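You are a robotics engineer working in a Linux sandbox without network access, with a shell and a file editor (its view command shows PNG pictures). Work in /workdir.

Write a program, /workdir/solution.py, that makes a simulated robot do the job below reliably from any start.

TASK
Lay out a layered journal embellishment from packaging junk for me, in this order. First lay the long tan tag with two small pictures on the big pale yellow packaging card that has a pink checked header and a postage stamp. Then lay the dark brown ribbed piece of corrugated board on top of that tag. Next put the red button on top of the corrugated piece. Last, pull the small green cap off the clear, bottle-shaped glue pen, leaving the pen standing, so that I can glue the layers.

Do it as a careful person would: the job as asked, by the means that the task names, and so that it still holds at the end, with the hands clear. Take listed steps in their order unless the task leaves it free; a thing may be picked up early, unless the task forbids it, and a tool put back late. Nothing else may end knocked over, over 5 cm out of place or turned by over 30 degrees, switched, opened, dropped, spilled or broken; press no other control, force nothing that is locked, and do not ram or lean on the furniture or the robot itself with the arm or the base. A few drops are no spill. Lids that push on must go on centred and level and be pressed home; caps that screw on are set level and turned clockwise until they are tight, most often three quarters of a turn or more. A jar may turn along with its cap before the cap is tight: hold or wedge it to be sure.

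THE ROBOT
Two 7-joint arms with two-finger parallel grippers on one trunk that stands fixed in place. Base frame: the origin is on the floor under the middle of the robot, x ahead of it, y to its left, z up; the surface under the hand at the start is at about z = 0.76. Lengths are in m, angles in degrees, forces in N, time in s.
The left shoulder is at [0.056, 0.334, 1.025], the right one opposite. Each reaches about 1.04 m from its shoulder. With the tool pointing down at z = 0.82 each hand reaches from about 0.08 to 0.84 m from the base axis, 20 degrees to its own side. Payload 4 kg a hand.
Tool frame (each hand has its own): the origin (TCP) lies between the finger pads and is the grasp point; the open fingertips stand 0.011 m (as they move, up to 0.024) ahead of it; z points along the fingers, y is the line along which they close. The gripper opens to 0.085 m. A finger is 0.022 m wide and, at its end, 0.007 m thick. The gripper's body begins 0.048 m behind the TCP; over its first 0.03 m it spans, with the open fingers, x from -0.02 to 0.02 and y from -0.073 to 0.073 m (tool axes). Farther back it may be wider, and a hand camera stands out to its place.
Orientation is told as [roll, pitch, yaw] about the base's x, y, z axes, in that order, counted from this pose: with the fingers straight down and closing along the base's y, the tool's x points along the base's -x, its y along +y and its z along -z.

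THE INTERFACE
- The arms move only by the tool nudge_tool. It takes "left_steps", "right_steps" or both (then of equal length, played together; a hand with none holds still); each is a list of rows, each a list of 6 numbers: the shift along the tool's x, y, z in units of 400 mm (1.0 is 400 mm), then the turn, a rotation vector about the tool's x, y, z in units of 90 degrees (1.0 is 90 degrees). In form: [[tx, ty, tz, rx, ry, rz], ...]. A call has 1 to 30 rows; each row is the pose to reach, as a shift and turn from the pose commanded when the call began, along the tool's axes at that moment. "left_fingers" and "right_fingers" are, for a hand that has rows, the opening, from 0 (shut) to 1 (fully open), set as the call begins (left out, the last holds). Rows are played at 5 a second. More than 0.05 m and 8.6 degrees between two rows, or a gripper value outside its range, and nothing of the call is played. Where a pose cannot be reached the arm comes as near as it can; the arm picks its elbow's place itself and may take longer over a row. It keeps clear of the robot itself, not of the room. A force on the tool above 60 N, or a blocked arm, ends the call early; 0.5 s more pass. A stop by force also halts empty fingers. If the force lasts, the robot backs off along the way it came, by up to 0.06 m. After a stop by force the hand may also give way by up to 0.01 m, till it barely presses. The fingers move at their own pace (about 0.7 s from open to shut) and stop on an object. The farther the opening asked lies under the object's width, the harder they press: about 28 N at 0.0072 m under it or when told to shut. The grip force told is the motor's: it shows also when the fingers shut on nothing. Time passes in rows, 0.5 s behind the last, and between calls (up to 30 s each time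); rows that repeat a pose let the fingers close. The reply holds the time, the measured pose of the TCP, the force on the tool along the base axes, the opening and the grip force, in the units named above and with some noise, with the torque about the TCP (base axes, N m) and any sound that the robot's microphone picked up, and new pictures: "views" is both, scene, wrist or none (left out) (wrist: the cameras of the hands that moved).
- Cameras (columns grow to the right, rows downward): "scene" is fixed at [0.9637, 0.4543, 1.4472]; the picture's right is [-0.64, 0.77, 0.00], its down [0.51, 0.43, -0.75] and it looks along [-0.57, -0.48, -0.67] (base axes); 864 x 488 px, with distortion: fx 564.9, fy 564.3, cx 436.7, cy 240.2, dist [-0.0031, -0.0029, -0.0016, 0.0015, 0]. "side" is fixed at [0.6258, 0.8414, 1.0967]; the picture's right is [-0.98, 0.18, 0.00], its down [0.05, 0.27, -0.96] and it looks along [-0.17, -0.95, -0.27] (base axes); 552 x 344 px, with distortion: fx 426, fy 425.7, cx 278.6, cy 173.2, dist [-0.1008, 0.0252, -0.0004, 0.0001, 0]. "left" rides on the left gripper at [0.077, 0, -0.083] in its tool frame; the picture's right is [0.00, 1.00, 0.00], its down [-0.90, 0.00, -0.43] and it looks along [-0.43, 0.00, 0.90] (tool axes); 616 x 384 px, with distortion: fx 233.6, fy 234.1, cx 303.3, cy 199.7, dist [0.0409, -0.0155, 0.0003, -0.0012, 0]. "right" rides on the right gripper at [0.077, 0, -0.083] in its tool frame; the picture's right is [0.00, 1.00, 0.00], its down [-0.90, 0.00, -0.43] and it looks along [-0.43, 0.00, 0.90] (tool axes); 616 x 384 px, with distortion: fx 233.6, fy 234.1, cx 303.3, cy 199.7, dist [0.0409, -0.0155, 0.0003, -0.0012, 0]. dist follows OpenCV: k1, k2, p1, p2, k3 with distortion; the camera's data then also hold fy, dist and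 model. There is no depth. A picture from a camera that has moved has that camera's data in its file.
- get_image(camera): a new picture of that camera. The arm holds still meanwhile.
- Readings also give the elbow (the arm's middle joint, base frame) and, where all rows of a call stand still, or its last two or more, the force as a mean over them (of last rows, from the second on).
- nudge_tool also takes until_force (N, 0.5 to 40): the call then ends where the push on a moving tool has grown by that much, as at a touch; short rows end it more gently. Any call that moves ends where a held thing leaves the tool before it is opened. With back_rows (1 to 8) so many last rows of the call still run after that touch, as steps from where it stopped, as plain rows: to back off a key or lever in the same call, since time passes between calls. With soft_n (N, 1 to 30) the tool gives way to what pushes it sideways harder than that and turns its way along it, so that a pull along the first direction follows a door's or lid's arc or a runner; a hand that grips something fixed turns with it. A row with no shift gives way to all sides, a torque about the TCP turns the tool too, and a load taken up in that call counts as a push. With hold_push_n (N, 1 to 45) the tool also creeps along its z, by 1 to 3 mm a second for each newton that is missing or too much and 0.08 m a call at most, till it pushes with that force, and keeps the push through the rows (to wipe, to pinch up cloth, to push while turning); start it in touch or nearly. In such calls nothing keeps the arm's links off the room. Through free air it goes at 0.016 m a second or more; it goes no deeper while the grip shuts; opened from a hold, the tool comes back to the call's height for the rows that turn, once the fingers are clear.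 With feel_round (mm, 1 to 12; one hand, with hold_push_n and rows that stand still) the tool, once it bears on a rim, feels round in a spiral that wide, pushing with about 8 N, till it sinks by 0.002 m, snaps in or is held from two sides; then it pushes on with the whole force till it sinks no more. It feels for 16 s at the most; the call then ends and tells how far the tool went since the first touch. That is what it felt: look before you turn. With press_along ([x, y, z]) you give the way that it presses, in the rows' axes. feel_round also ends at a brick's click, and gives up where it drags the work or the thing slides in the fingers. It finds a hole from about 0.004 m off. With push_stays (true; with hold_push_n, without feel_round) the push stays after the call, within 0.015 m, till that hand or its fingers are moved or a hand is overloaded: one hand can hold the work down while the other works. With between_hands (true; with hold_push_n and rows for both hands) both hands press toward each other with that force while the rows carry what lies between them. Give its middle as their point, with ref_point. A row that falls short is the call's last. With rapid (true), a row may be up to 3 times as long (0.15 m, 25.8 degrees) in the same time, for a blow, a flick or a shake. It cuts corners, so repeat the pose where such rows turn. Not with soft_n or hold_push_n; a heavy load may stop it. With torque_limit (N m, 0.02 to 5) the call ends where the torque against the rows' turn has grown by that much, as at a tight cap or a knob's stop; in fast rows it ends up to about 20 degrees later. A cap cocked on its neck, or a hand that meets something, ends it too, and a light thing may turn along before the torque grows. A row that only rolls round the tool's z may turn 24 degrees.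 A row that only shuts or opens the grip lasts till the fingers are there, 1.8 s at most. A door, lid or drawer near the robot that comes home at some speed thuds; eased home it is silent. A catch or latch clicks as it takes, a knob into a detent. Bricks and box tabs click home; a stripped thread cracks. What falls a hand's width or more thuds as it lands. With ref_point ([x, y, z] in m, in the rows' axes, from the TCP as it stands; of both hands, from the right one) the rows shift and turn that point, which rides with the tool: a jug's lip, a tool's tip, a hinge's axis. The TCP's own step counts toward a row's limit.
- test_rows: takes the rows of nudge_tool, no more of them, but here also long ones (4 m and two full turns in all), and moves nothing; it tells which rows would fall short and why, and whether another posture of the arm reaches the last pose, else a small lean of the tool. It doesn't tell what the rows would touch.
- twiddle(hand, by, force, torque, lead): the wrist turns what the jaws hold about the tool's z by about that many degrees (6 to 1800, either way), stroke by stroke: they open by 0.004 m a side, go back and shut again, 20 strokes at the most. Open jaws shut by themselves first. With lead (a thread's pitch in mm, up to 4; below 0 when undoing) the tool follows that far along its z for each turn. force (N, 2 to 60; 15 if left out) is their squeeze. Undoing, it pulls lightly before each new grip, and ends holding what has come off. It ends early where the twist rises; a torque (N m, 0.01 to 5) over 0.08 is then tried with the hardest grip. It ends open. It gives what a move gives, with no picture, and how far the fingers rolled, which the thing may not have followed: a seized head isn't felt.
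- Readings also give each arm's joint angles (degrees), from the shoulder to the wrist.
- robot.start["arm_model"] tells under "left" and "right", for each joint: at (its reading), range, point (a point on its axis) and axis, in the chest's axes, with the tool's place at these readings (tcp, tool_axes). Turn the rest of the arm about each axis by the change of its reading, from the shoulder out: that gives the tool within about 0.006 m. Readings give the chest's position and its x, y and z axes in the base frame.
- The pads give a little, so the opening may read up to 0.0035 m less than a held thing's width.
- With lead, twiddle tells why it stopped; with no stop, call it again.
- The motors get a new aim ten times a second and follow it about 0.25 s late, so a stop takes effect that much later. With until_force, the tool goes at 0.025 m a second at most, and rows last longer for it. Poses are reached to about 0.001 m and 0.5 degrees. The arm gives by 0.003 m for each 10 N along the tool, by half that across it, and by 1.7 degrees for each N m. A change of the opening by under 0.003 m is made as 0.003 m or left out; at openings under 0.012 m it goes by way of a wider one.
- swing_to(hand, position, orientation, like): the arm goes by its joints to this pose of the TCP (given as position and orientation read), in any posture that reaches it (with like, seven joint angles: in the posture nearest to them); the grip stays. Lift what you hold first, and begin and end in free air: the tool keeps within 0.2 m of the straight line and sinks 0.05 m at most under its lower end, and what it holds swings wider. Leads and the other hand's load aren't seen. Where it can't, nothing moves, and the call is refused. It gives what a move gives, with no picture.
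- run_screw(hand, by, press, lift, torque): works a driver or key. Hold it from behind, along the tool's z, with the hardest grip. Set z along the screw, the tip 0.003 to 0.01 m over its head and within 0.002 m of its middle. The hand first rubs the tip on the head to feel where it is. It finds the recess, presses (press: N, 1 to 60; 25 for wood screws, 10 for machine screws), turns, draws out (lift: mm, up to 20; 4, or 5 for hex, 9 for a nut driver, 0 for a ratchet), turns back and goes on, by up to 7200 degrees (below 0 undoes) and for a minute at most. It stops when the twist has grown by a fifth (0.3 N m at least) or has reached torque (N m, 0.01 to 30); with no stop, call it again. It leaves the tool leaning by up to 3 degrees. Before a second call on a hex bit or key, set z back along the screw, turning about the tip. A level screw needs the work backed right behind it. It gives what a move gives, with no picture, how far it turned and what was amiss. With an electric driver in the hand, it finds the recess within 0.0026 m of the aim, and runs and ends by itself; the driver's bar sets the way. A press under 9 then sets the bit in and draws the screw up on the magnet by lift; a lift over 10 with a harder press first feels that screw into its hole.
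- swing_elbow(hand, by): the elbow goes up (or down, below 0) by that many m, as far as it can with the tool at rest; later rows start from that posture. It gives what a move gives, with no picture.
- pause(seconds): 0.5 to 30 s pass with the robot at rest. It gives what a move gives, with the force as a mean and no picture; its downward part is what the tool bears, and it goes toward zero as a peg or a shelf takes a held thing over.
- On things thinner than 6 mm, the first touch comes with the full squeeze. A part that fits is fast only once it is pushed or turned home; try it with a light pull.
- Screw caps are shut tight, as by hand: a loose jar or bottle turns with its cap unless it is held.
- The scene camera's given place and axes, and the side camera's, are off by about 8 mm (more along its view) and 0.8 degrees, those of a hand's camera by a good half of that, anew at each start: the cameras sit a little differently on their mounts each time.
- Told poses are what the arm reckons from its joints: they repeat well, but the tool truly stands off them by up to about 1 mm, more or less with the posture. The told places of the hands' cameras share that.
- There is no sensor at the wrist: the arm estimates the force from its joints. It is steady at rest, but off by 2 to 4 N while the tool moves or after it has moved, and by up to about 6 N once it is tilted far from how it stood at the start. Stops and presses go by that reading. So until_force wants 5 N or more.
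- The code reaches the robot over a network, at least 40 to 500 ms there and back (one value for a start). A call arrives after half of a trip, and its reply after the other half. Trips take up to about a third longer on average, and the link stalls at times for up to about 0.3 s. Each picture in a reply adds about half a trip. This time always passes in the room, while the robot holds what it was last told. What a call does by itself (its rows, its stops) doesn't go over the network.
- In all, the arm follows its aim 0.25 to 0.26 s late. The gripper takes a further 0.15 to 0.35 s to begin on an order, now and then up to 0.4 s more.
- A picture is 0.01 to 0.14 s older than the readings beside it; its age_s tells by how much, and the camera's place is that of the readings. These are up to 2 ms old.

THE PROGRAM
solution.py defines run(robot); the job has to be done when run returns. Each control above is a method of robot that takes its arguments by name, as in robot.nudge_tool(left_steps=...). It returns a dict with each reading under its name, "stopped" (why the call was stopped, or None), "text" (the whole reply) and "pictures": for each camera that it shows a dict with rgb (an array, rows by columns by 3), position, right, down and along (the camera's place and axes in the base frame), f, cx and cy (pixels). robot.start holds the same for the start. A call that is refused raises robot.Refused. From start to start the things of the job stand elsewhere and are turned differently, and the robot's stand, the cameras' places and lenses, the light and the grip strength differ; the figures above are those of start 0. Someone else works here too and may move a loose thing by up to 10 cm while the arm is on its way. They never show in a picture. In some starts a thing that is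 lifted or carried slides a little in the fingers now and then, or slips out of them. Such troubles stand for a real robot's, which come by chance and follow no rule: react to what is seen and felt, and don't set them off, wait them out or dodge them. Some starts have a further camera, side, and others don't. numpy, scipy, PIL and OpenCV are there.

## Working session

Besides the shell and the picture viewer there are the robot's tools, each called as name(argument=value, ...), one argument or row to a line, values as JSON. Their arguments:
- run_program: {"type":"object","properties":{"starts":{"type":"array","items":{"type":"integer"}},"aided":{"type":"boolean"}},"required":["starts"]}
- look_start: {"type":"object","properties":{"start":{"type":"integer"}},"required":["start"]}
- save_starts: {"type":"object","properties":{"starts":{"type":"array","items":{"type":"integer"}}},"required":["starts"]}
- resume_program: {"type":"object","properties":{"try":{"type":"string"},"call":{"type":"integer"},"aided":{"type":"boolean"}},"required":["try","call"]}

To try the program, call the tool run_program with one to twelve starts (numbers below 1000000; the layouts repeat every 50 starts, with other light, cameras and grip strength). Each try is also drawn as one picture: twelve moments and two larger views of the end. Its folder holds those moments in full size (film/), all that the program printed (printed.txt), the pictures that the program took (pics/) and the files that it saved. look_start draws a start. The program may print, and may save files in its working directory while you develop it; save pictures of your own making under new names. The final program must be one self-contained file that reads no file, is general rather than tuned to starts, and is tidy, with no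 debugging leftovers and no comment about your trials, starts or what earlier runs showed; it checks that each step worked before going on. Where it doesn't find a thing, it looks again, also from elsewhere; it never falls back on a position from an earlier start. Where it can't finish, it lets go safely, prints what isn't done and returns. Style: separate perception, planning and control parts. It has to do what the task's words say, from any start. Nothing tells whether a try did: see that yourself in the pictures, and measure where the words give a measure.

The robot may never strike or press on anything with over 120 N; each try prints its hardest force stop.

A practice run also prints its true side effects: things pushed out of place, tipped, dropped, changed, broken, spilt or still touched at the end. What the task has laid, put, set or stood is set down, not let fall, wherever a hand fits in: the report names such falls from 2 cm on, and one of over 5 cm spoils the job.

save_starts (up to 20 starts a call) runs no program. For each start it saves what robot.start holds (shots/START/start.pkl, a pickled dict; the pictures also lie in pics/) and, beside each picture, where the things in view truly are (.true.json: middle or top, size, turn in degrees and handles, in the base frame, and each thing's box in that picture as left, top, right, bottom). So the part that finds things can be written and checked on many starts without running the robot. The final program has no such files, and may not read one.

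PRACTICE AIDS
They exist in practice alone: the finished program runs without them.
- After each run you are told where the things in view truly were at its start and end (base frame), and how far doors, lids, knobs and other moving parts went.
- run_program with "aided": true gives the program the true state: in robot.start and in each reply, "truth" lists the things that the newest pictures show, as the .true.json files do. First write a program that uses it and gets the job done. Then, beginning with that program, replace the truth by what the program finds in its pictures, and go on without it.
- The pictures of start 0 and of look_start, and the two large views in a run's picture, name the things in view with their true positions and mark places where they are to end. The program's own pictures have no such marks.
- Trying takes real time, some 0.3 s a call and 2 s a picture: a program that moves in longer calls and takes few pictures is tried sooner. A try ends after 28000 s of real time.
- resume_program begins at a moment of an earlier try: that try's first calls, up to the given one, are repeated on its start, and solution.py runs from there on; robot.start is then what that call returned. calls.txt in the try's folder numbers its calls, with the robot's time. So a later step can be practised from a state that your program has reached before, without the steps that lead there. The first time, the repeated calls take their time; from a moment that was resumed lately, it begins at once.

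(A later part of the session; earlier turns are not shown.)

```bash
cd /workdir; cat dev/e9.py; echo ------; cat dev/e10.py; echo -----; cat dev/kin.py; cat dev/mont.py; cat shots/0/pics/000_scene.true.json | head -c 3500
```

```text
def run(robot):
    g=Rig(robot); h='right'; g.quiet=True; edge=0.30
    g.go('left',[0.5,0.35,1.0],rpy(0,0,0))
    stroke(g,h,225,[(1,0,0),(8,-20,0)])
    c,a=st(g); n=int(round((c[0]-edge-0.025)/np.cos(np.radians(27))/0.008))
    stroke(g,h,220,[(n,-20,0)])
    g.pic(h); c,a=st(g); a=(a+90)%180-90
    tilt=20; R=side(a,tilt,-1); w=0.03; depth=0.02
    end=c-u(a)*0.076-u(a+90)*0.012; end[2]=0.7605
    p=end+R[:,2]*(depth-ext(0.002))
    g.go(h,g.pose(h)[0]+Z*0.04,f=w)
    g.go(h,p-u(a)*0.035+Z*0.06,R,f=w); joints(g,h)
    g.go(h,p-u(a)*0.035,R,step=0.02); joints(g,h); say(g,'before',h)
    g.go(h,p,R,step=0.006,hold=1,until_force=8); joints(g,h); say(g,'in',h); g.pic(h); g.pic('scene'); g.pic('side')
    g.grip(h,0.012); say(g,'loose',h)
    far=end+u(a)*0.152
    def pose(s): return far-(u(a)*np.cos(np.radians(s))-Z*np.sin(np.radians(s)))*0.152+R[:,2]*(depth-ext(0.002)),R
    path(g,h,[pose(s) for s in np.arange(2,21,2)]); say(g,'raised',h)
    g.grip(h,0.0); say(g,'shut',h); g.pic('scene'); g.pic('side')
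    g.go(h,g.pose(h)[0]+Z*0.012,step=0.005); say(g,'lifted',h); g.pic(h)
    card,ca=st(g,CARD); a=ca+90; R=side(a,tilt,-1)
    far=card+u(a)*(0.076-0.018); far[2]=0.7635
    g.go(h,pose(20)[0]+Z*0.012-u(a)*0.16,R,step=0.02); say(g,'front',h); joints(g,h)
    g.go(h,pose(20)[0]+Z*0.012,R,step=0.02); say(g,'over',h); joints(g,h)
    g.go(h,pose(20)[0]+Z*0.001,R,step=0.003,hold=1); say(g,'down',h); g.pic('side')
    w=0.02; g.grip(h,w); say(g,'open',h); g.pic('side')
    poses=[]
    for t in np.linspace(0,1,12):
        tl=20+20*t; R=side(a,tl,-1); up=np.cross(R[:,2],u(a+90))
        zend=(1-t)*(0.7635+0.152*np.sin(np.radians(20))-0.01)+t*(0.762+0.003+0.006*np.cos(np.radians(tl))+depth*np.sin(np.radians(tl)))
        end=far-u(a)*np.sqrt(0.152**2-(zend-0.7635)**2); end[2]=zend
        poses.append((end+R[:,2]*(depth-ext(w))+up*w/2,R))
    path(g,h,poses); say(g,'lowered',h); g.pic('side'); g.pic(h)
    for k in range(4):
        g.go(h,g.pose(h)[0]-u(a)*0.008,R,step=0.003); say(g,'back',h)
    g.pic('side'); print('want',far-u(a)*0.076,a)
    g.go(h,g.pose(h)[0]+Z*0.05-u(a)*0.02); say(g,'end',h)
------
def run(robot):
    g=Rig(robot); g.quiet=True
    g.go('left',[0.6,0.2,1.0],rpy(0,0,60))
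    g.go('left',[0.65,0.2,0.95],rpy(0,30,120)); g.pic('left'); g.r.update(truth=g.last['truth'])
    pen,_=st(g,PEN); cap,_=st(g,CAP)
    RL=aim(-60,15,True,'left'); wl=0.06
    pl=np.array([pen[0],pen[1],0.822])-RL[:,2]*0.005
    g.go('left',pl-u(-60)*0.08+Z*0.03,RL,f=wl)
    g.go('left',pl-u(-60)*0.06,RL,step=0.02); g.pic('left'); say(g,'near','left',PEN)
    RR=aim(55,45,True,'right'); g.go('right',[0.6,-0.15,1.0],rpy(0,10,-100))
    g.go('right',cap-u(55)*0.10+Z*0.06,RR,f=0.04); g.pic('right'); joints(g,'right')
    pen,_=st(g,PEN); cap,_=st(g,CAP)
    pl=np.array([pen[0],pen[1],0.822])-RL[:,2]*0.005
    g.go('left',pl,RL,step=0.008,hold=1); g.pic('left'); say(g,'around','left',PEN)
    g.grip('left',0.027,5); say(g,'held','left',PEN); g.pic('left')
    cap,_=st(g,CAP)
    pr=cap+Z*0.003-RR[:,2]*0.017
    g.go('right',pr-u(55)*0.035+Z*0.02,RR,step=0.02); g.pic('right')
    g.go('right',pr,RR,step=0.006,hold=1); g.pic('right'); g.pic('left'); g.pic('side'); g.pic('scene'); say(g,'at cap','right',CAP); print('wanted',pr)
    g.grip('right',0.004,5); say(g,'shut','right',CAP); g.pic('left')
    for k in range(6):
        g.go('right',g.pose('right')[0]+Z*0.004,RR,step=0.002); say(g,'pull','right',CAP); say(g,'    pen','left',PEN)
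    g.go('right',pr+Z*0.035,RR,step=0.005); g.pic('left')
    g.go('right',pr+Z*0.035-u(55)*0.1,RR,step=0.02)
    g.grip('left',0.06,5); say(g,'let go','left',PEN)
    g.go('left',pl-u(-60)*0.07,RL,step=0.01); say(g,'away','left',PEN); g.pic('left')
    p=np.array([pen[0]-0.23,pen[1]-0.05,0.80]); R=RR
    g.go('right',p,R)
    g.go('right',p-Z*0.03,R,step=0.002,until_force=5); say(g,'set','right',CAP); g.pic('right')
    g.grip('right',0.03); g.go('right',g.pose('right')[0]+Z*0.05-u(55)*0.02,step=0.01); say(g,'end','right',CAP)
-----
import numpy as np, pickle
from scipy.spatial.transform import Rotation as Rot
from scipy.optimize import least_squares
from base import rot,rpy,to_rpy
S=pickle.load(open('/workdir/shots/0/start.pkl','rb'))
def rod(a,t):
    Kx=np.array([[0,-a[2],a[1]],[a[2],0,-a[0]],[-a[1],a[0],0]]); return np.eye(3)+np.sin(t)*Kx+(1-np.cos(t))*Kx@Kx
class Kin:
    def __init__(s,h):
        m=S['arm_model'][h]; s.h=h; c=np.array([0,0,1.0246])
        s.at=np.array(m['at']); s.P=np.array(m['point'])+c; s.A=np.array(m['axis']); s.A/=np.linalg.norm(s.A,axis=1)[:,None]
        s.tcp=np.array(m['tcp'])+c; s.R=np.array(m['tool_axes']).T; s.rng=np.array(m['range'])
    def fk(s,q):
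        R=np.eye(3);t=np.zeros(3);P=[];A=[]
        for i in range(7):
            P.append(R@s.P[i]+t);A.append(R@s.A[i])
            Q=rod(s.A[i],np.radians(q[i]-s.at[i])); t=t+R@(s.P[i]-Q@s.P[i]); R=R@Q
        return R@s.tcp+t,R@s.R,np.array(P),np.array(A)
    def ik(s,p,R,q0,it=60,center=0.0):
        q=np.array(q0,float); mid=s.rng.mean(1); half=(s.rng[:,1]-s.rng[:,0])/2
        for k in range(it):
            p1,R1,P,A=s.fk(q); e=np.r_[p-p1,0.3*Rot.from_matrix(R@R1.T).as_rotvec()]
            J=np.r_[np.cross(A,p1-P).T,0.3*A.T]
            Ji=J.T@np.linalg.inv(J@J.T+1e-4*np.eye(6))
            dq=Ji@e
            if k<it-10: dq+=(np.eye(7)-Ji@J)@(-center*((q-mid)/half)**5)
            dq*=min(1,0.3/np.abs(dq).max()); q=np.clip(q+np.degrees(dq),s.rng[:,0],s.rng[:,1])
            if center==0 and np.abs(e).max()<1e-4: break
        return q,np.linalg.norm(e)
    def margin(s,q): return np.minimum(q-s.rng[:,0],s.rng[:,1]-q)
def side(az,tilt,cam):
    "closing axis in the vertical plane; cam=+1: camera on the left of the pointing direction"
    z=np.array([np.cos(np.radians(az))*np.cos(np.radians(tilt)),np.sin(np.radians(az))*np.cos(np.radians(tilt)),-np.sin(np.radians(tilt))])
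    x=cam*np.array([-np.sin(np.radians(az)),np.cos(np.radians(az)),0]); return np.c_[x,np.cross(z,x),z]
import cv2,sys,numpy as np
def mont(files,out,cols=2,w=None):
    ims=[cv2.imread(f) if isinstance(f,str) else f for f in files]
    if w: ims=[cv2.resize(i,(w,int(i.shape[0]*w/i.shape[1])),interpolation=cv2.INTER_AREA if w<i.shape[1] else cv2.INTER_CUBIC) for i in ims]
    H=max(i.shape[0] for i in ims);W=max(i.shape[1] for i in ims)
    rows=(len(ims)+cols-1)//cols
    M=np.zeros((rows*H,cols*W,3),np.uint8)
    for k,i in enumerate(ims): M[k//cols*H:k//cols*H+i.shape[0],k%cols*W:k%cols*W+i.shape[1]]=i
    cv2.imwrite(out,M)
if __name__=='__main__':
    mont(sys.argv[4:],sys.argv[1],int(sys.argv[2]),int(sys.argv[3]) or None)
{"time_s": 0.0, "things": [{"name": "finished kraft tag", "centre": [0.383, -0.174, 0.761], "size": [0.152, 0.065, 0.003], "yaw": -24.0, "tilt": 0, "foot_top_z": [0.76, 0.763], "box": [345, 204, 426, 243]}, {"name": "cream hang card with a checked header", "centre": [0.677, 0.145, 0.762], "size": [0.125, 0.209, 0.0], "yaw": -85.0, "tilt": 1, "foot_top_z": [0.76, 0.764], "box": [317, 351, 479, 493]}, {"name": "piece of inked corrugated board", "centre": [0.406, 0.082, 0.761], "size": [0.049, 0.099, 0.004], "yaw": -157.0, "tilt": 1, "foot_top_z": [0.758, 0.764], "box": [457, 276, 515, 306]}, {"name": "red button", "centre": [0.518, 0.261, 0.761], "size": [0.016, 0.016, 0.003], "yaw": 160.0, "tilt": 0, "foot_top_z": [0.76, 0.763], "box": [533, 387, 544, 397]}, {"name": "glue pen", "centre": [0.736, 0.032, 0.818], "size": [0.036, 0.029, 0.114], "yaw": -116.0, "tilt": 1, "foot_top_z": [0.761, 0.875], "box": [295, 353, 322, 411]}, {"name": "blue button", "centre": [0.465, 0.27, 0.761], "size": [0.017, 0.017, 0.003], "yaw": -90.0, "tilt": 0, "foot_top_z":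 [0.76, 0.763], "box": [558, 367, 569, 377]}, {"name": "barcode flap of the game carton", "centre": [0.639, 0.352, 0.772], "moves": "turns", "axis": [-0.11, 0.99, -0.01], "pivot": [0.672, 0.354, 0.778], "now": -0.0, "shut_open": [-5.0, 150.0], "box": [491, 448, 589, 493]}, {"name": "blue side tab of the game carton", "centre": [0.667, 0.269, 0.772], "moves": "turns", "axis": [-0.17, 0.93, 0.34], "pivot": [0.682, 0.269, 0.771], "now": -0.0, "shut_open": [-5.0, 150.0], "box": [457, 454, 503, 483]}, {"name": "strip of white gauze", "centre": [0.595, -0.28, 0.761], "corners": [[0.617, -0.353, 0.76], [0.607, -0.206, 0.762], [0.573, -0.21, 0.761], [0.581, -0.355, 0.76]], "top_z": 0.764, "own_corners": [[0.573, -0.21, 0.761], [0.581, -0.355, 0.76], [0.617, -0.353, 0.76], [0.607, -0.206, 0.762]], "lies_open": 0.96, "box": [229, 240, 250, 252]}, {"name": "long white offcut", "centre": [0.674, 0.436, 0.76], "size": [0.077, 0.151, 0.0], "yaw": -89.0, "tilt": 0, "foot_top_z": [0.76, 0.76]}, {"name": "plain white card", "centre": [0.703, 0.157, 0.76], "size": [0.124, 0.122, 0.0], "yaw": -97.0, "tilt": 0, "foot_top_z": [0.76, 0.761], "box": [411, 432, 462, 487]}, {"name": "rose-gold stapler", "centre": [0.679, -0.061, 0.774], "size": [0.14, 0.028, 0.029], "yaw": 13.0, "tilt": 90, "foot_top_z": [0.76, 0.788], "box": [264, 302, 334, 375]}, {"name": "staple magazine", "centre": [0.677, -0.05, 0.774], "moves": "turns", "axis": [0.0, 0.0, -1.0], "pivot": [0.621, -0.065, 0.774], "now": -0.0, "shut_open": [0.0, 4.0], "box": [281, 332, 311, 375]}, {"name": "strip of peeled liner", "centre": [0.7, -0.18, 0.76], "size": [0.006, 0.075, 0.0], "yaw": -90.0, "tilt": 0, "foot_top_z": [0.76, 0.761], "box": [225, 302, 265, 330]}, {"name": "stapler arm", "centre": [0.68, -0.028, 0.774], "moves": "turns",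 "axis": [0.0, 0.0, -1.0], "pivot": [0.621, -0.065, 0.774], "now": -0.0, "shut_open": [0.0, 7.0], "box": [291, 308, 337, 378]}, {"name": "cap of the glue pen", "centre": [0.735, 0.031, 0.871], "size": [0.014, 0.014, 0.019], "yaw": -116.0, "tilt": 1, "foot_top_z": [0.862, 0.881], "box": [297, 347, 309, 362]}]}
```

View /workdir/start0/pics/000_scene.png

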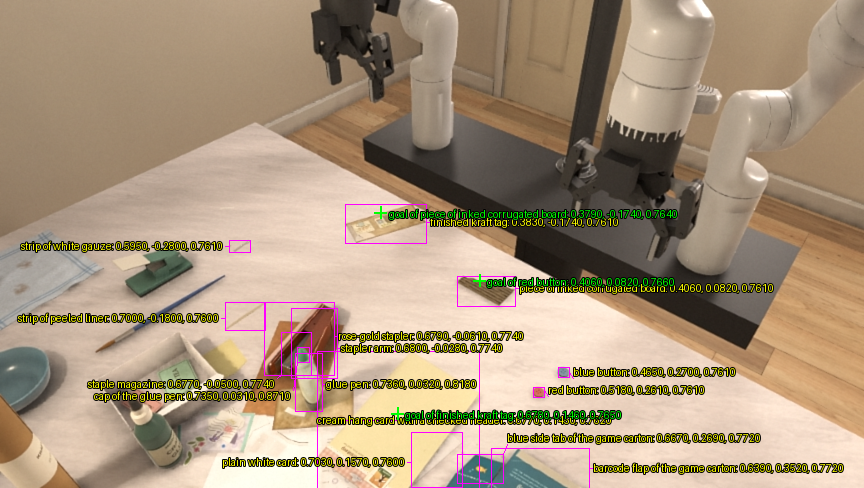

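```bash
cd /workdir; python3 dev/mont.py /tmp/m.png 3 616 shots/{0,1,2,3,4,5}/pics/000_{left,right}.png; ls runs; ls shots
```

```text
003_start0
004_start0
005_start0
006_start0
007_start1
008_start9
009_start9
010_start11
011_start11
012_start4
013_start4
0
1
10
11
12
13
14
15
16
17
18
19
2
20
21
22
23
24
25
26
27
28
29
3
4
5
6
7
8
9
```

View /tmp/m.png

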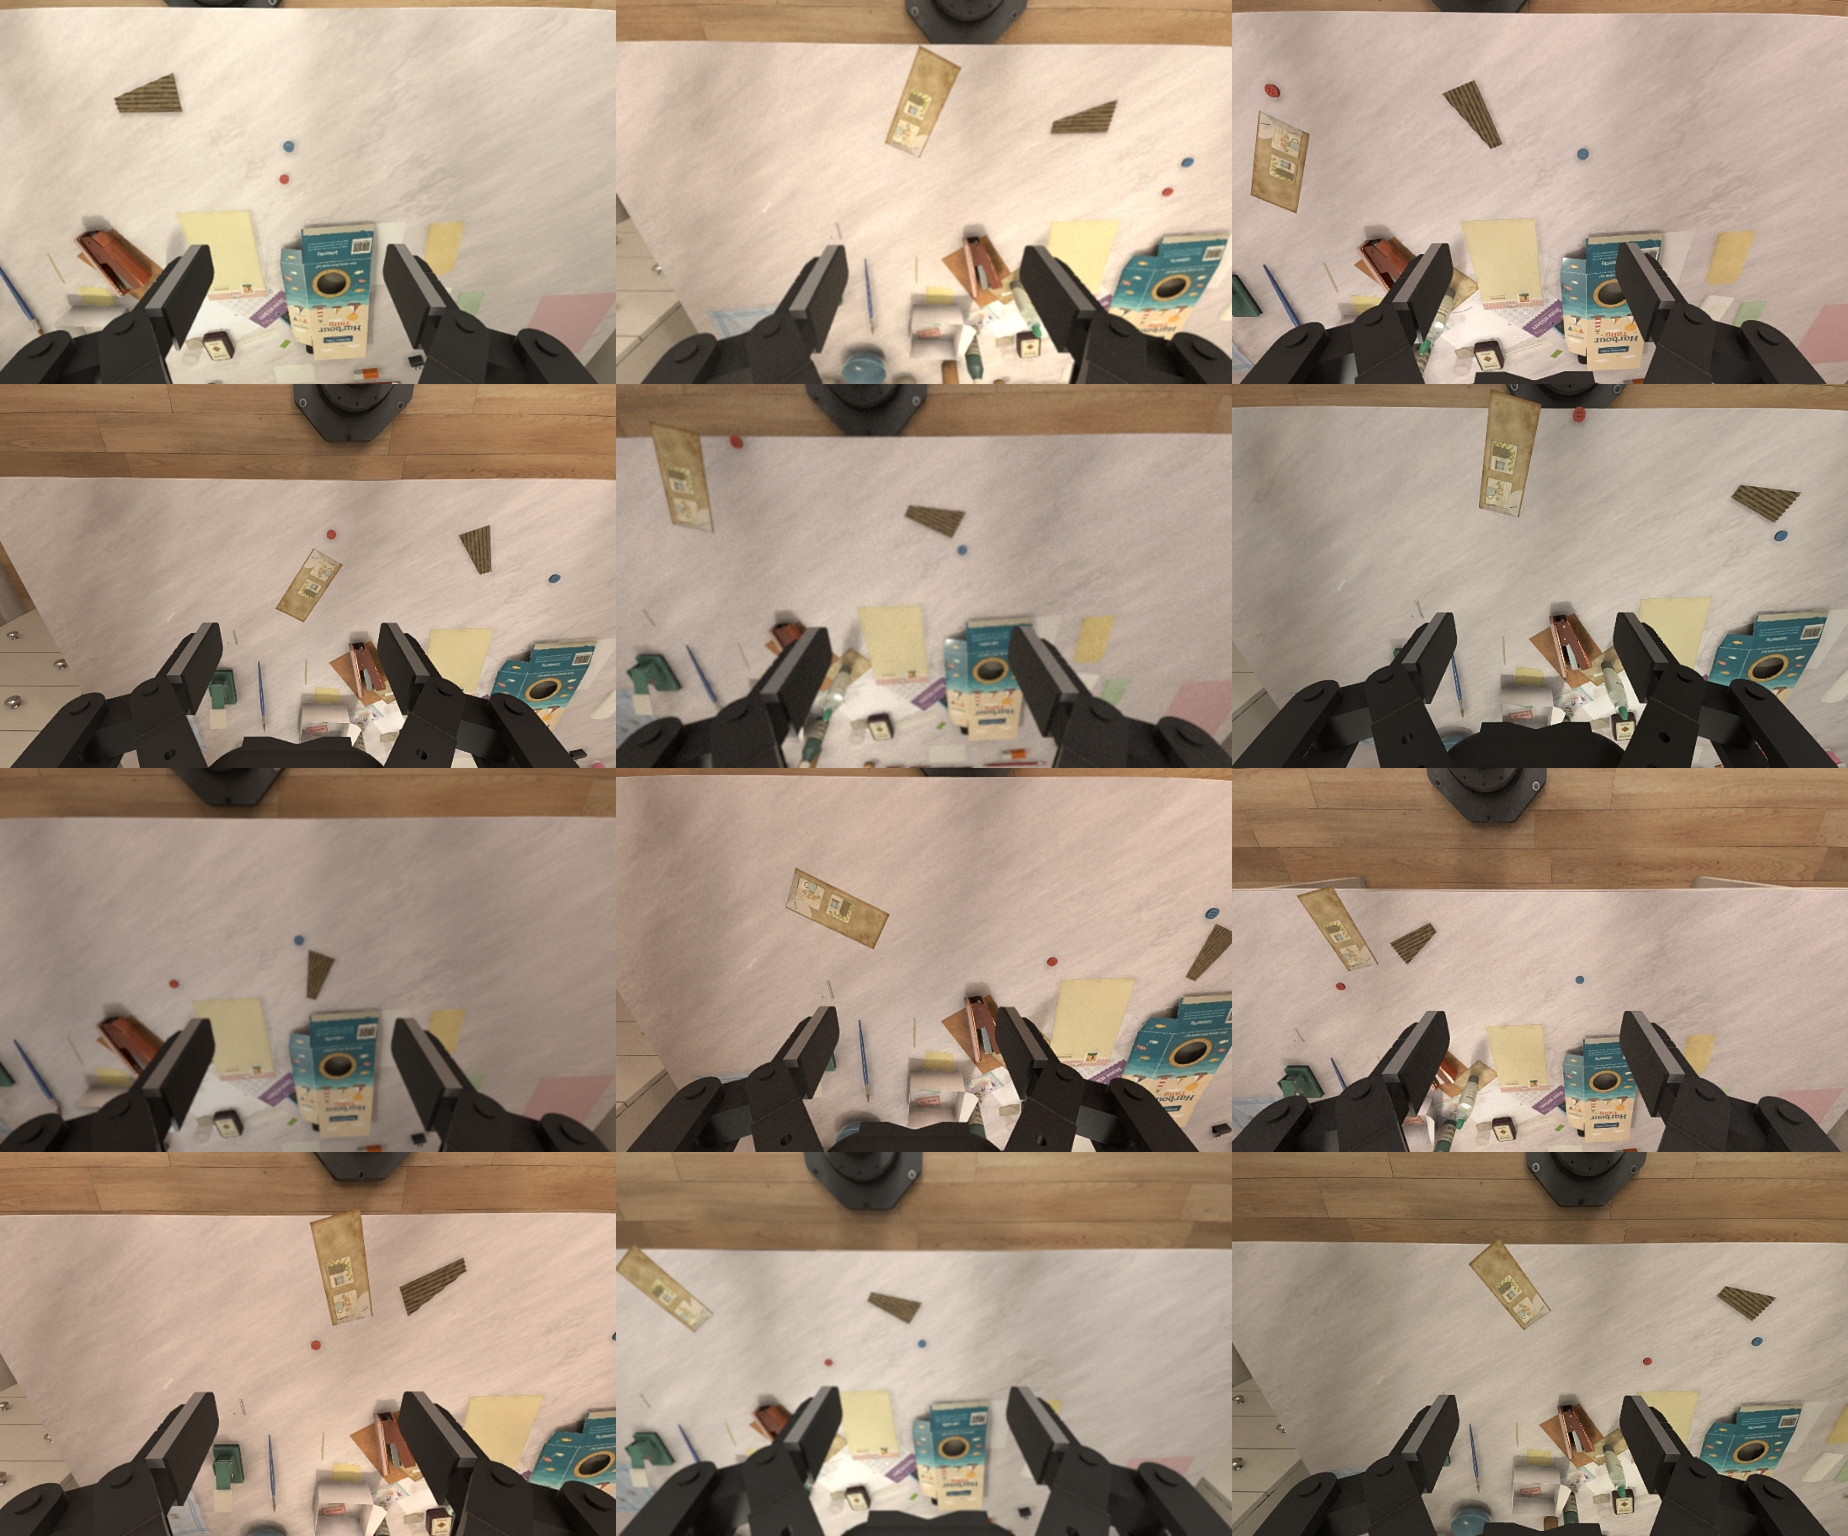

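```bash
cd /workdir; ls runs/013_start4/pics/*.png runs/011_start11/pics/*.png | xargs -n1 basename | tr '\n' ' '; python3 dev/mont.py /tmp/m.png 3 616 $(ls runs/013_start4/pics/*_{left,right}.png | sort | sed -n 3,11p)
```

```text
000_left.png 000_right.png 000_scene.png 000_side.png 013_right.png 019_right.png 020_scene.png 021_side.png 026_scene.png 027_side.png 029_right.png 034_side.png 037_side.png 039_side.png 040_right.png 046_side.png 000_left.png 000_right.png 000_scene.png 000_side.png 004_left.png 007_left.png 011_right.png 013_left.png 016_left.png 018_right.png 021_right.png 022_left.png 023_side.png 024_scene.png 026_left.png 036_left.png 041_left.png 045_right.png 
```

View /tmp/m.png

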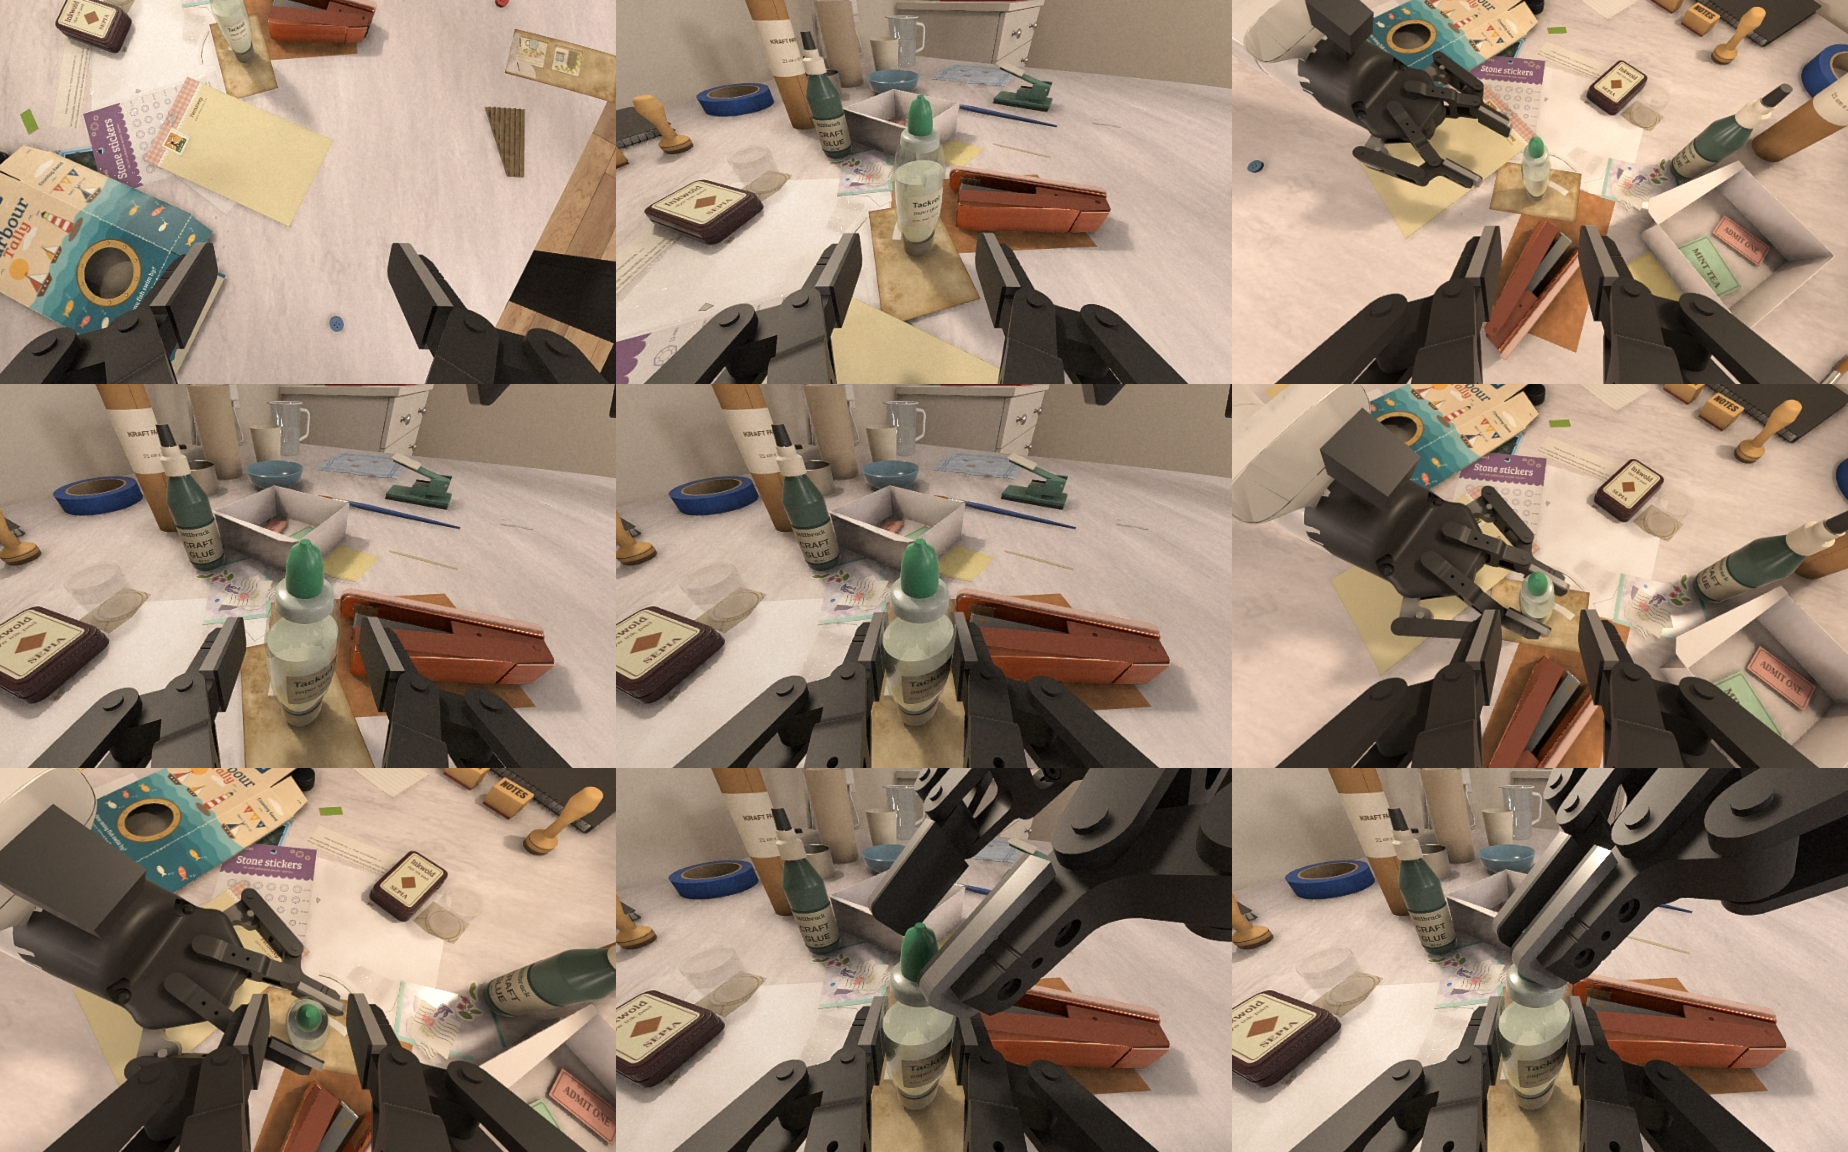

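```bash
mkdir -p /workdir/src && cd /workdir && cat > src/a_head.py <<'EOF'
"""Lays a tag on a card, a piece of corrugated board on the tag and a button on the piece, then uncaps the glue pen.

Lengths are in metres, angles in degrees and forces in newtons; places are in the robot's base frame.
The parts are: geometry, perception (pictures to things), planning (things to poses), control (poses to motion)
and the job itself.
"""
from collections import namedtuple
from itertools import combinations

import cv2
import numpy as np
from scipy.optimize import least_squares
from scipy.spatial.transform import Rotation

# ======================================================================================================================
# Geometry
# ======================================================================================================================

TABLE = 0.7603
UP = np.array([0.0, 0.0, 1.0])
TOOL_DOWN = np.diag([-1.0, 1.0, -1.0])
FULL_OPENING = 0.085
FINGER_WIDTH, FINGER_THICKNESS = 0.022, 0.007
CAMERA_ON_TOOL = np.array([0.077, 0.0, -0.083])

Pose = namedtuple("Pose", "position angles")  # of the TCP; angles are roll, pitch and yaw


class Trouble(Exception):
    """A step cannot be carried on."""


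def heading(angle):
    """The level unit vector at this angle from the base's x axis."""
    return np.array([np.cos(np.radians(angle)), np.sin(np.radians(angle)), 0.0])


def bearing(vector):
    return float(np.degrees(np.arctan2(vector[1], vector[0])))


def wrap(angle, about=0.0, period=360.0):
    """The equivalent angle that lies nearest to `about`."""
    return (angle - about + period / 2) % period - period / 2 + about


def at_height(point, z):
    return np.array([point[0], point[1], z])


def level_distance(a, b):
    return float(np.hypot(a[0] - b[0], a[1] - b[1]))


def tool_axes(angles):
    """The tool's x, y and z axes, as columns."""
    return Rotation.from_euler("xyz", angles, degrees=True).as_matrix() @ TOOL_DOWN


def shifted(pose, shift):
    return Pose(pose.position + shift, pose.angles)


def tip_length(opening):
    """How far the fingertips stand ahead of the TCP."""
    return float(np.interp(opening, [0.0, 0.0205, 0.0355, 0.0505, 0.0655, 0.0752, 0.0853],
                           [0.0241, 0.0240, 0.0229, 0.0209, 0.0175, 0.0146, 0.0108]))


EOF
cat > dev/x1.py <<'EOF'
class Arm:
    def __init__(self, link, side):
        self.link, self.side = link, side
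        self.yaw = 0.0
    def read(self, name): return self.link.readings[f"{self.side}_{name}"]
    @property
    def pose(self):
        roll, pitch, yaw = self.read("orientation")
        return Pose(np.array(self.read("position")), np.array([roll, pitch, wrap(yaw, self.yaw)]))
    def follow(self, poses, **options):
        for first in range(0, len(poses), 20):
            part, start = poses[first:first+20], self.pose
            axes = tool_axes(start.angles)
            rows = [[*(axes.T @ (p.position - start.position) / 0.4), *(Rotation.from_matrix(axes.T @ tool_axes(p.angles)).as_rotvec(degrees=True) / 90)] for p in part]
            self.yaw = (start.angles[2] + part[-1].angles[2]) / 2
            self.link.readings = self.link.robot.nudge_tool(**{f"{self.side}_steps": rows}, **options)
    def move(self, goal, step=0.04):
        start = self.pose
        shift, turn = goal.position - start.position, np.asarray(goal.angles) - start.angles
        n = int(max(1, np.ceil(np.linalg.norm(shift) / step), np.ceil(np.abs(turn).sum() / 8)))
        self.follow([Pose(start.position + shift * k / n, start.angles + turn * k / n) for k in range(1, n + 1)])
class Link:
    def __init__(s, robot): s.robot=robot; s.readings=robot.start
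def view_pose(target, yaw, height):
    return Pose(at_height(target, TABLE + height + CAMERA_ON_TOOL[2]) + heading(yaw) * (CAMERA_ON_TOOL[0] - 0.14 * height), np.array([0, 0, yaw]))
def run(robot):
    import pickle
    link=Link(robot); L,R=Arm(link,'left'),Arm(link,'right')
    T={t['name']:t for t in robot.start['truth']}
    edge=T['cream hang card with a checked header']['centre'][0]-0.377
    out=[]
    def shot(a):
        r=robot.get_image(camera=a.side); p=dict(r['pictures'][a.side]); out.append((a.side,p,r['truth'],a.pose.position,a.pose.angles))
    R.move(Pose(np.array([0.42,-0.36,1.02]),np.zeros(3)))
    for yaw,h in ((0,.30),(55,.2),(110,.28),(160,.2)):
        g=view_pose([edge+0.19,0.15],yaw,h); L.move(g); shot(L); print(g.position-L.pose.position,L.pose.angles,L.read('joint angles'))
    L.move(Pose(np.array([0.42,0.36,1.02]),np.zeros(3)))
    c=T['finished kraft tag']['centre']
    for yaw,h in ((0,.30),(-55,.2),(-110,.28),(-160,.2)):
        g=view_pose(c,yaw,h); R.move(g); shot(R); print(g.position-R.pose.position,R.pose.angles,R.read('joint angles'))
    pickle.dump(out,open('views.pkl','wb'))
EOF
cat src/a_head.py dev/x1.py > solution.py
```

```text
(no output)
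```

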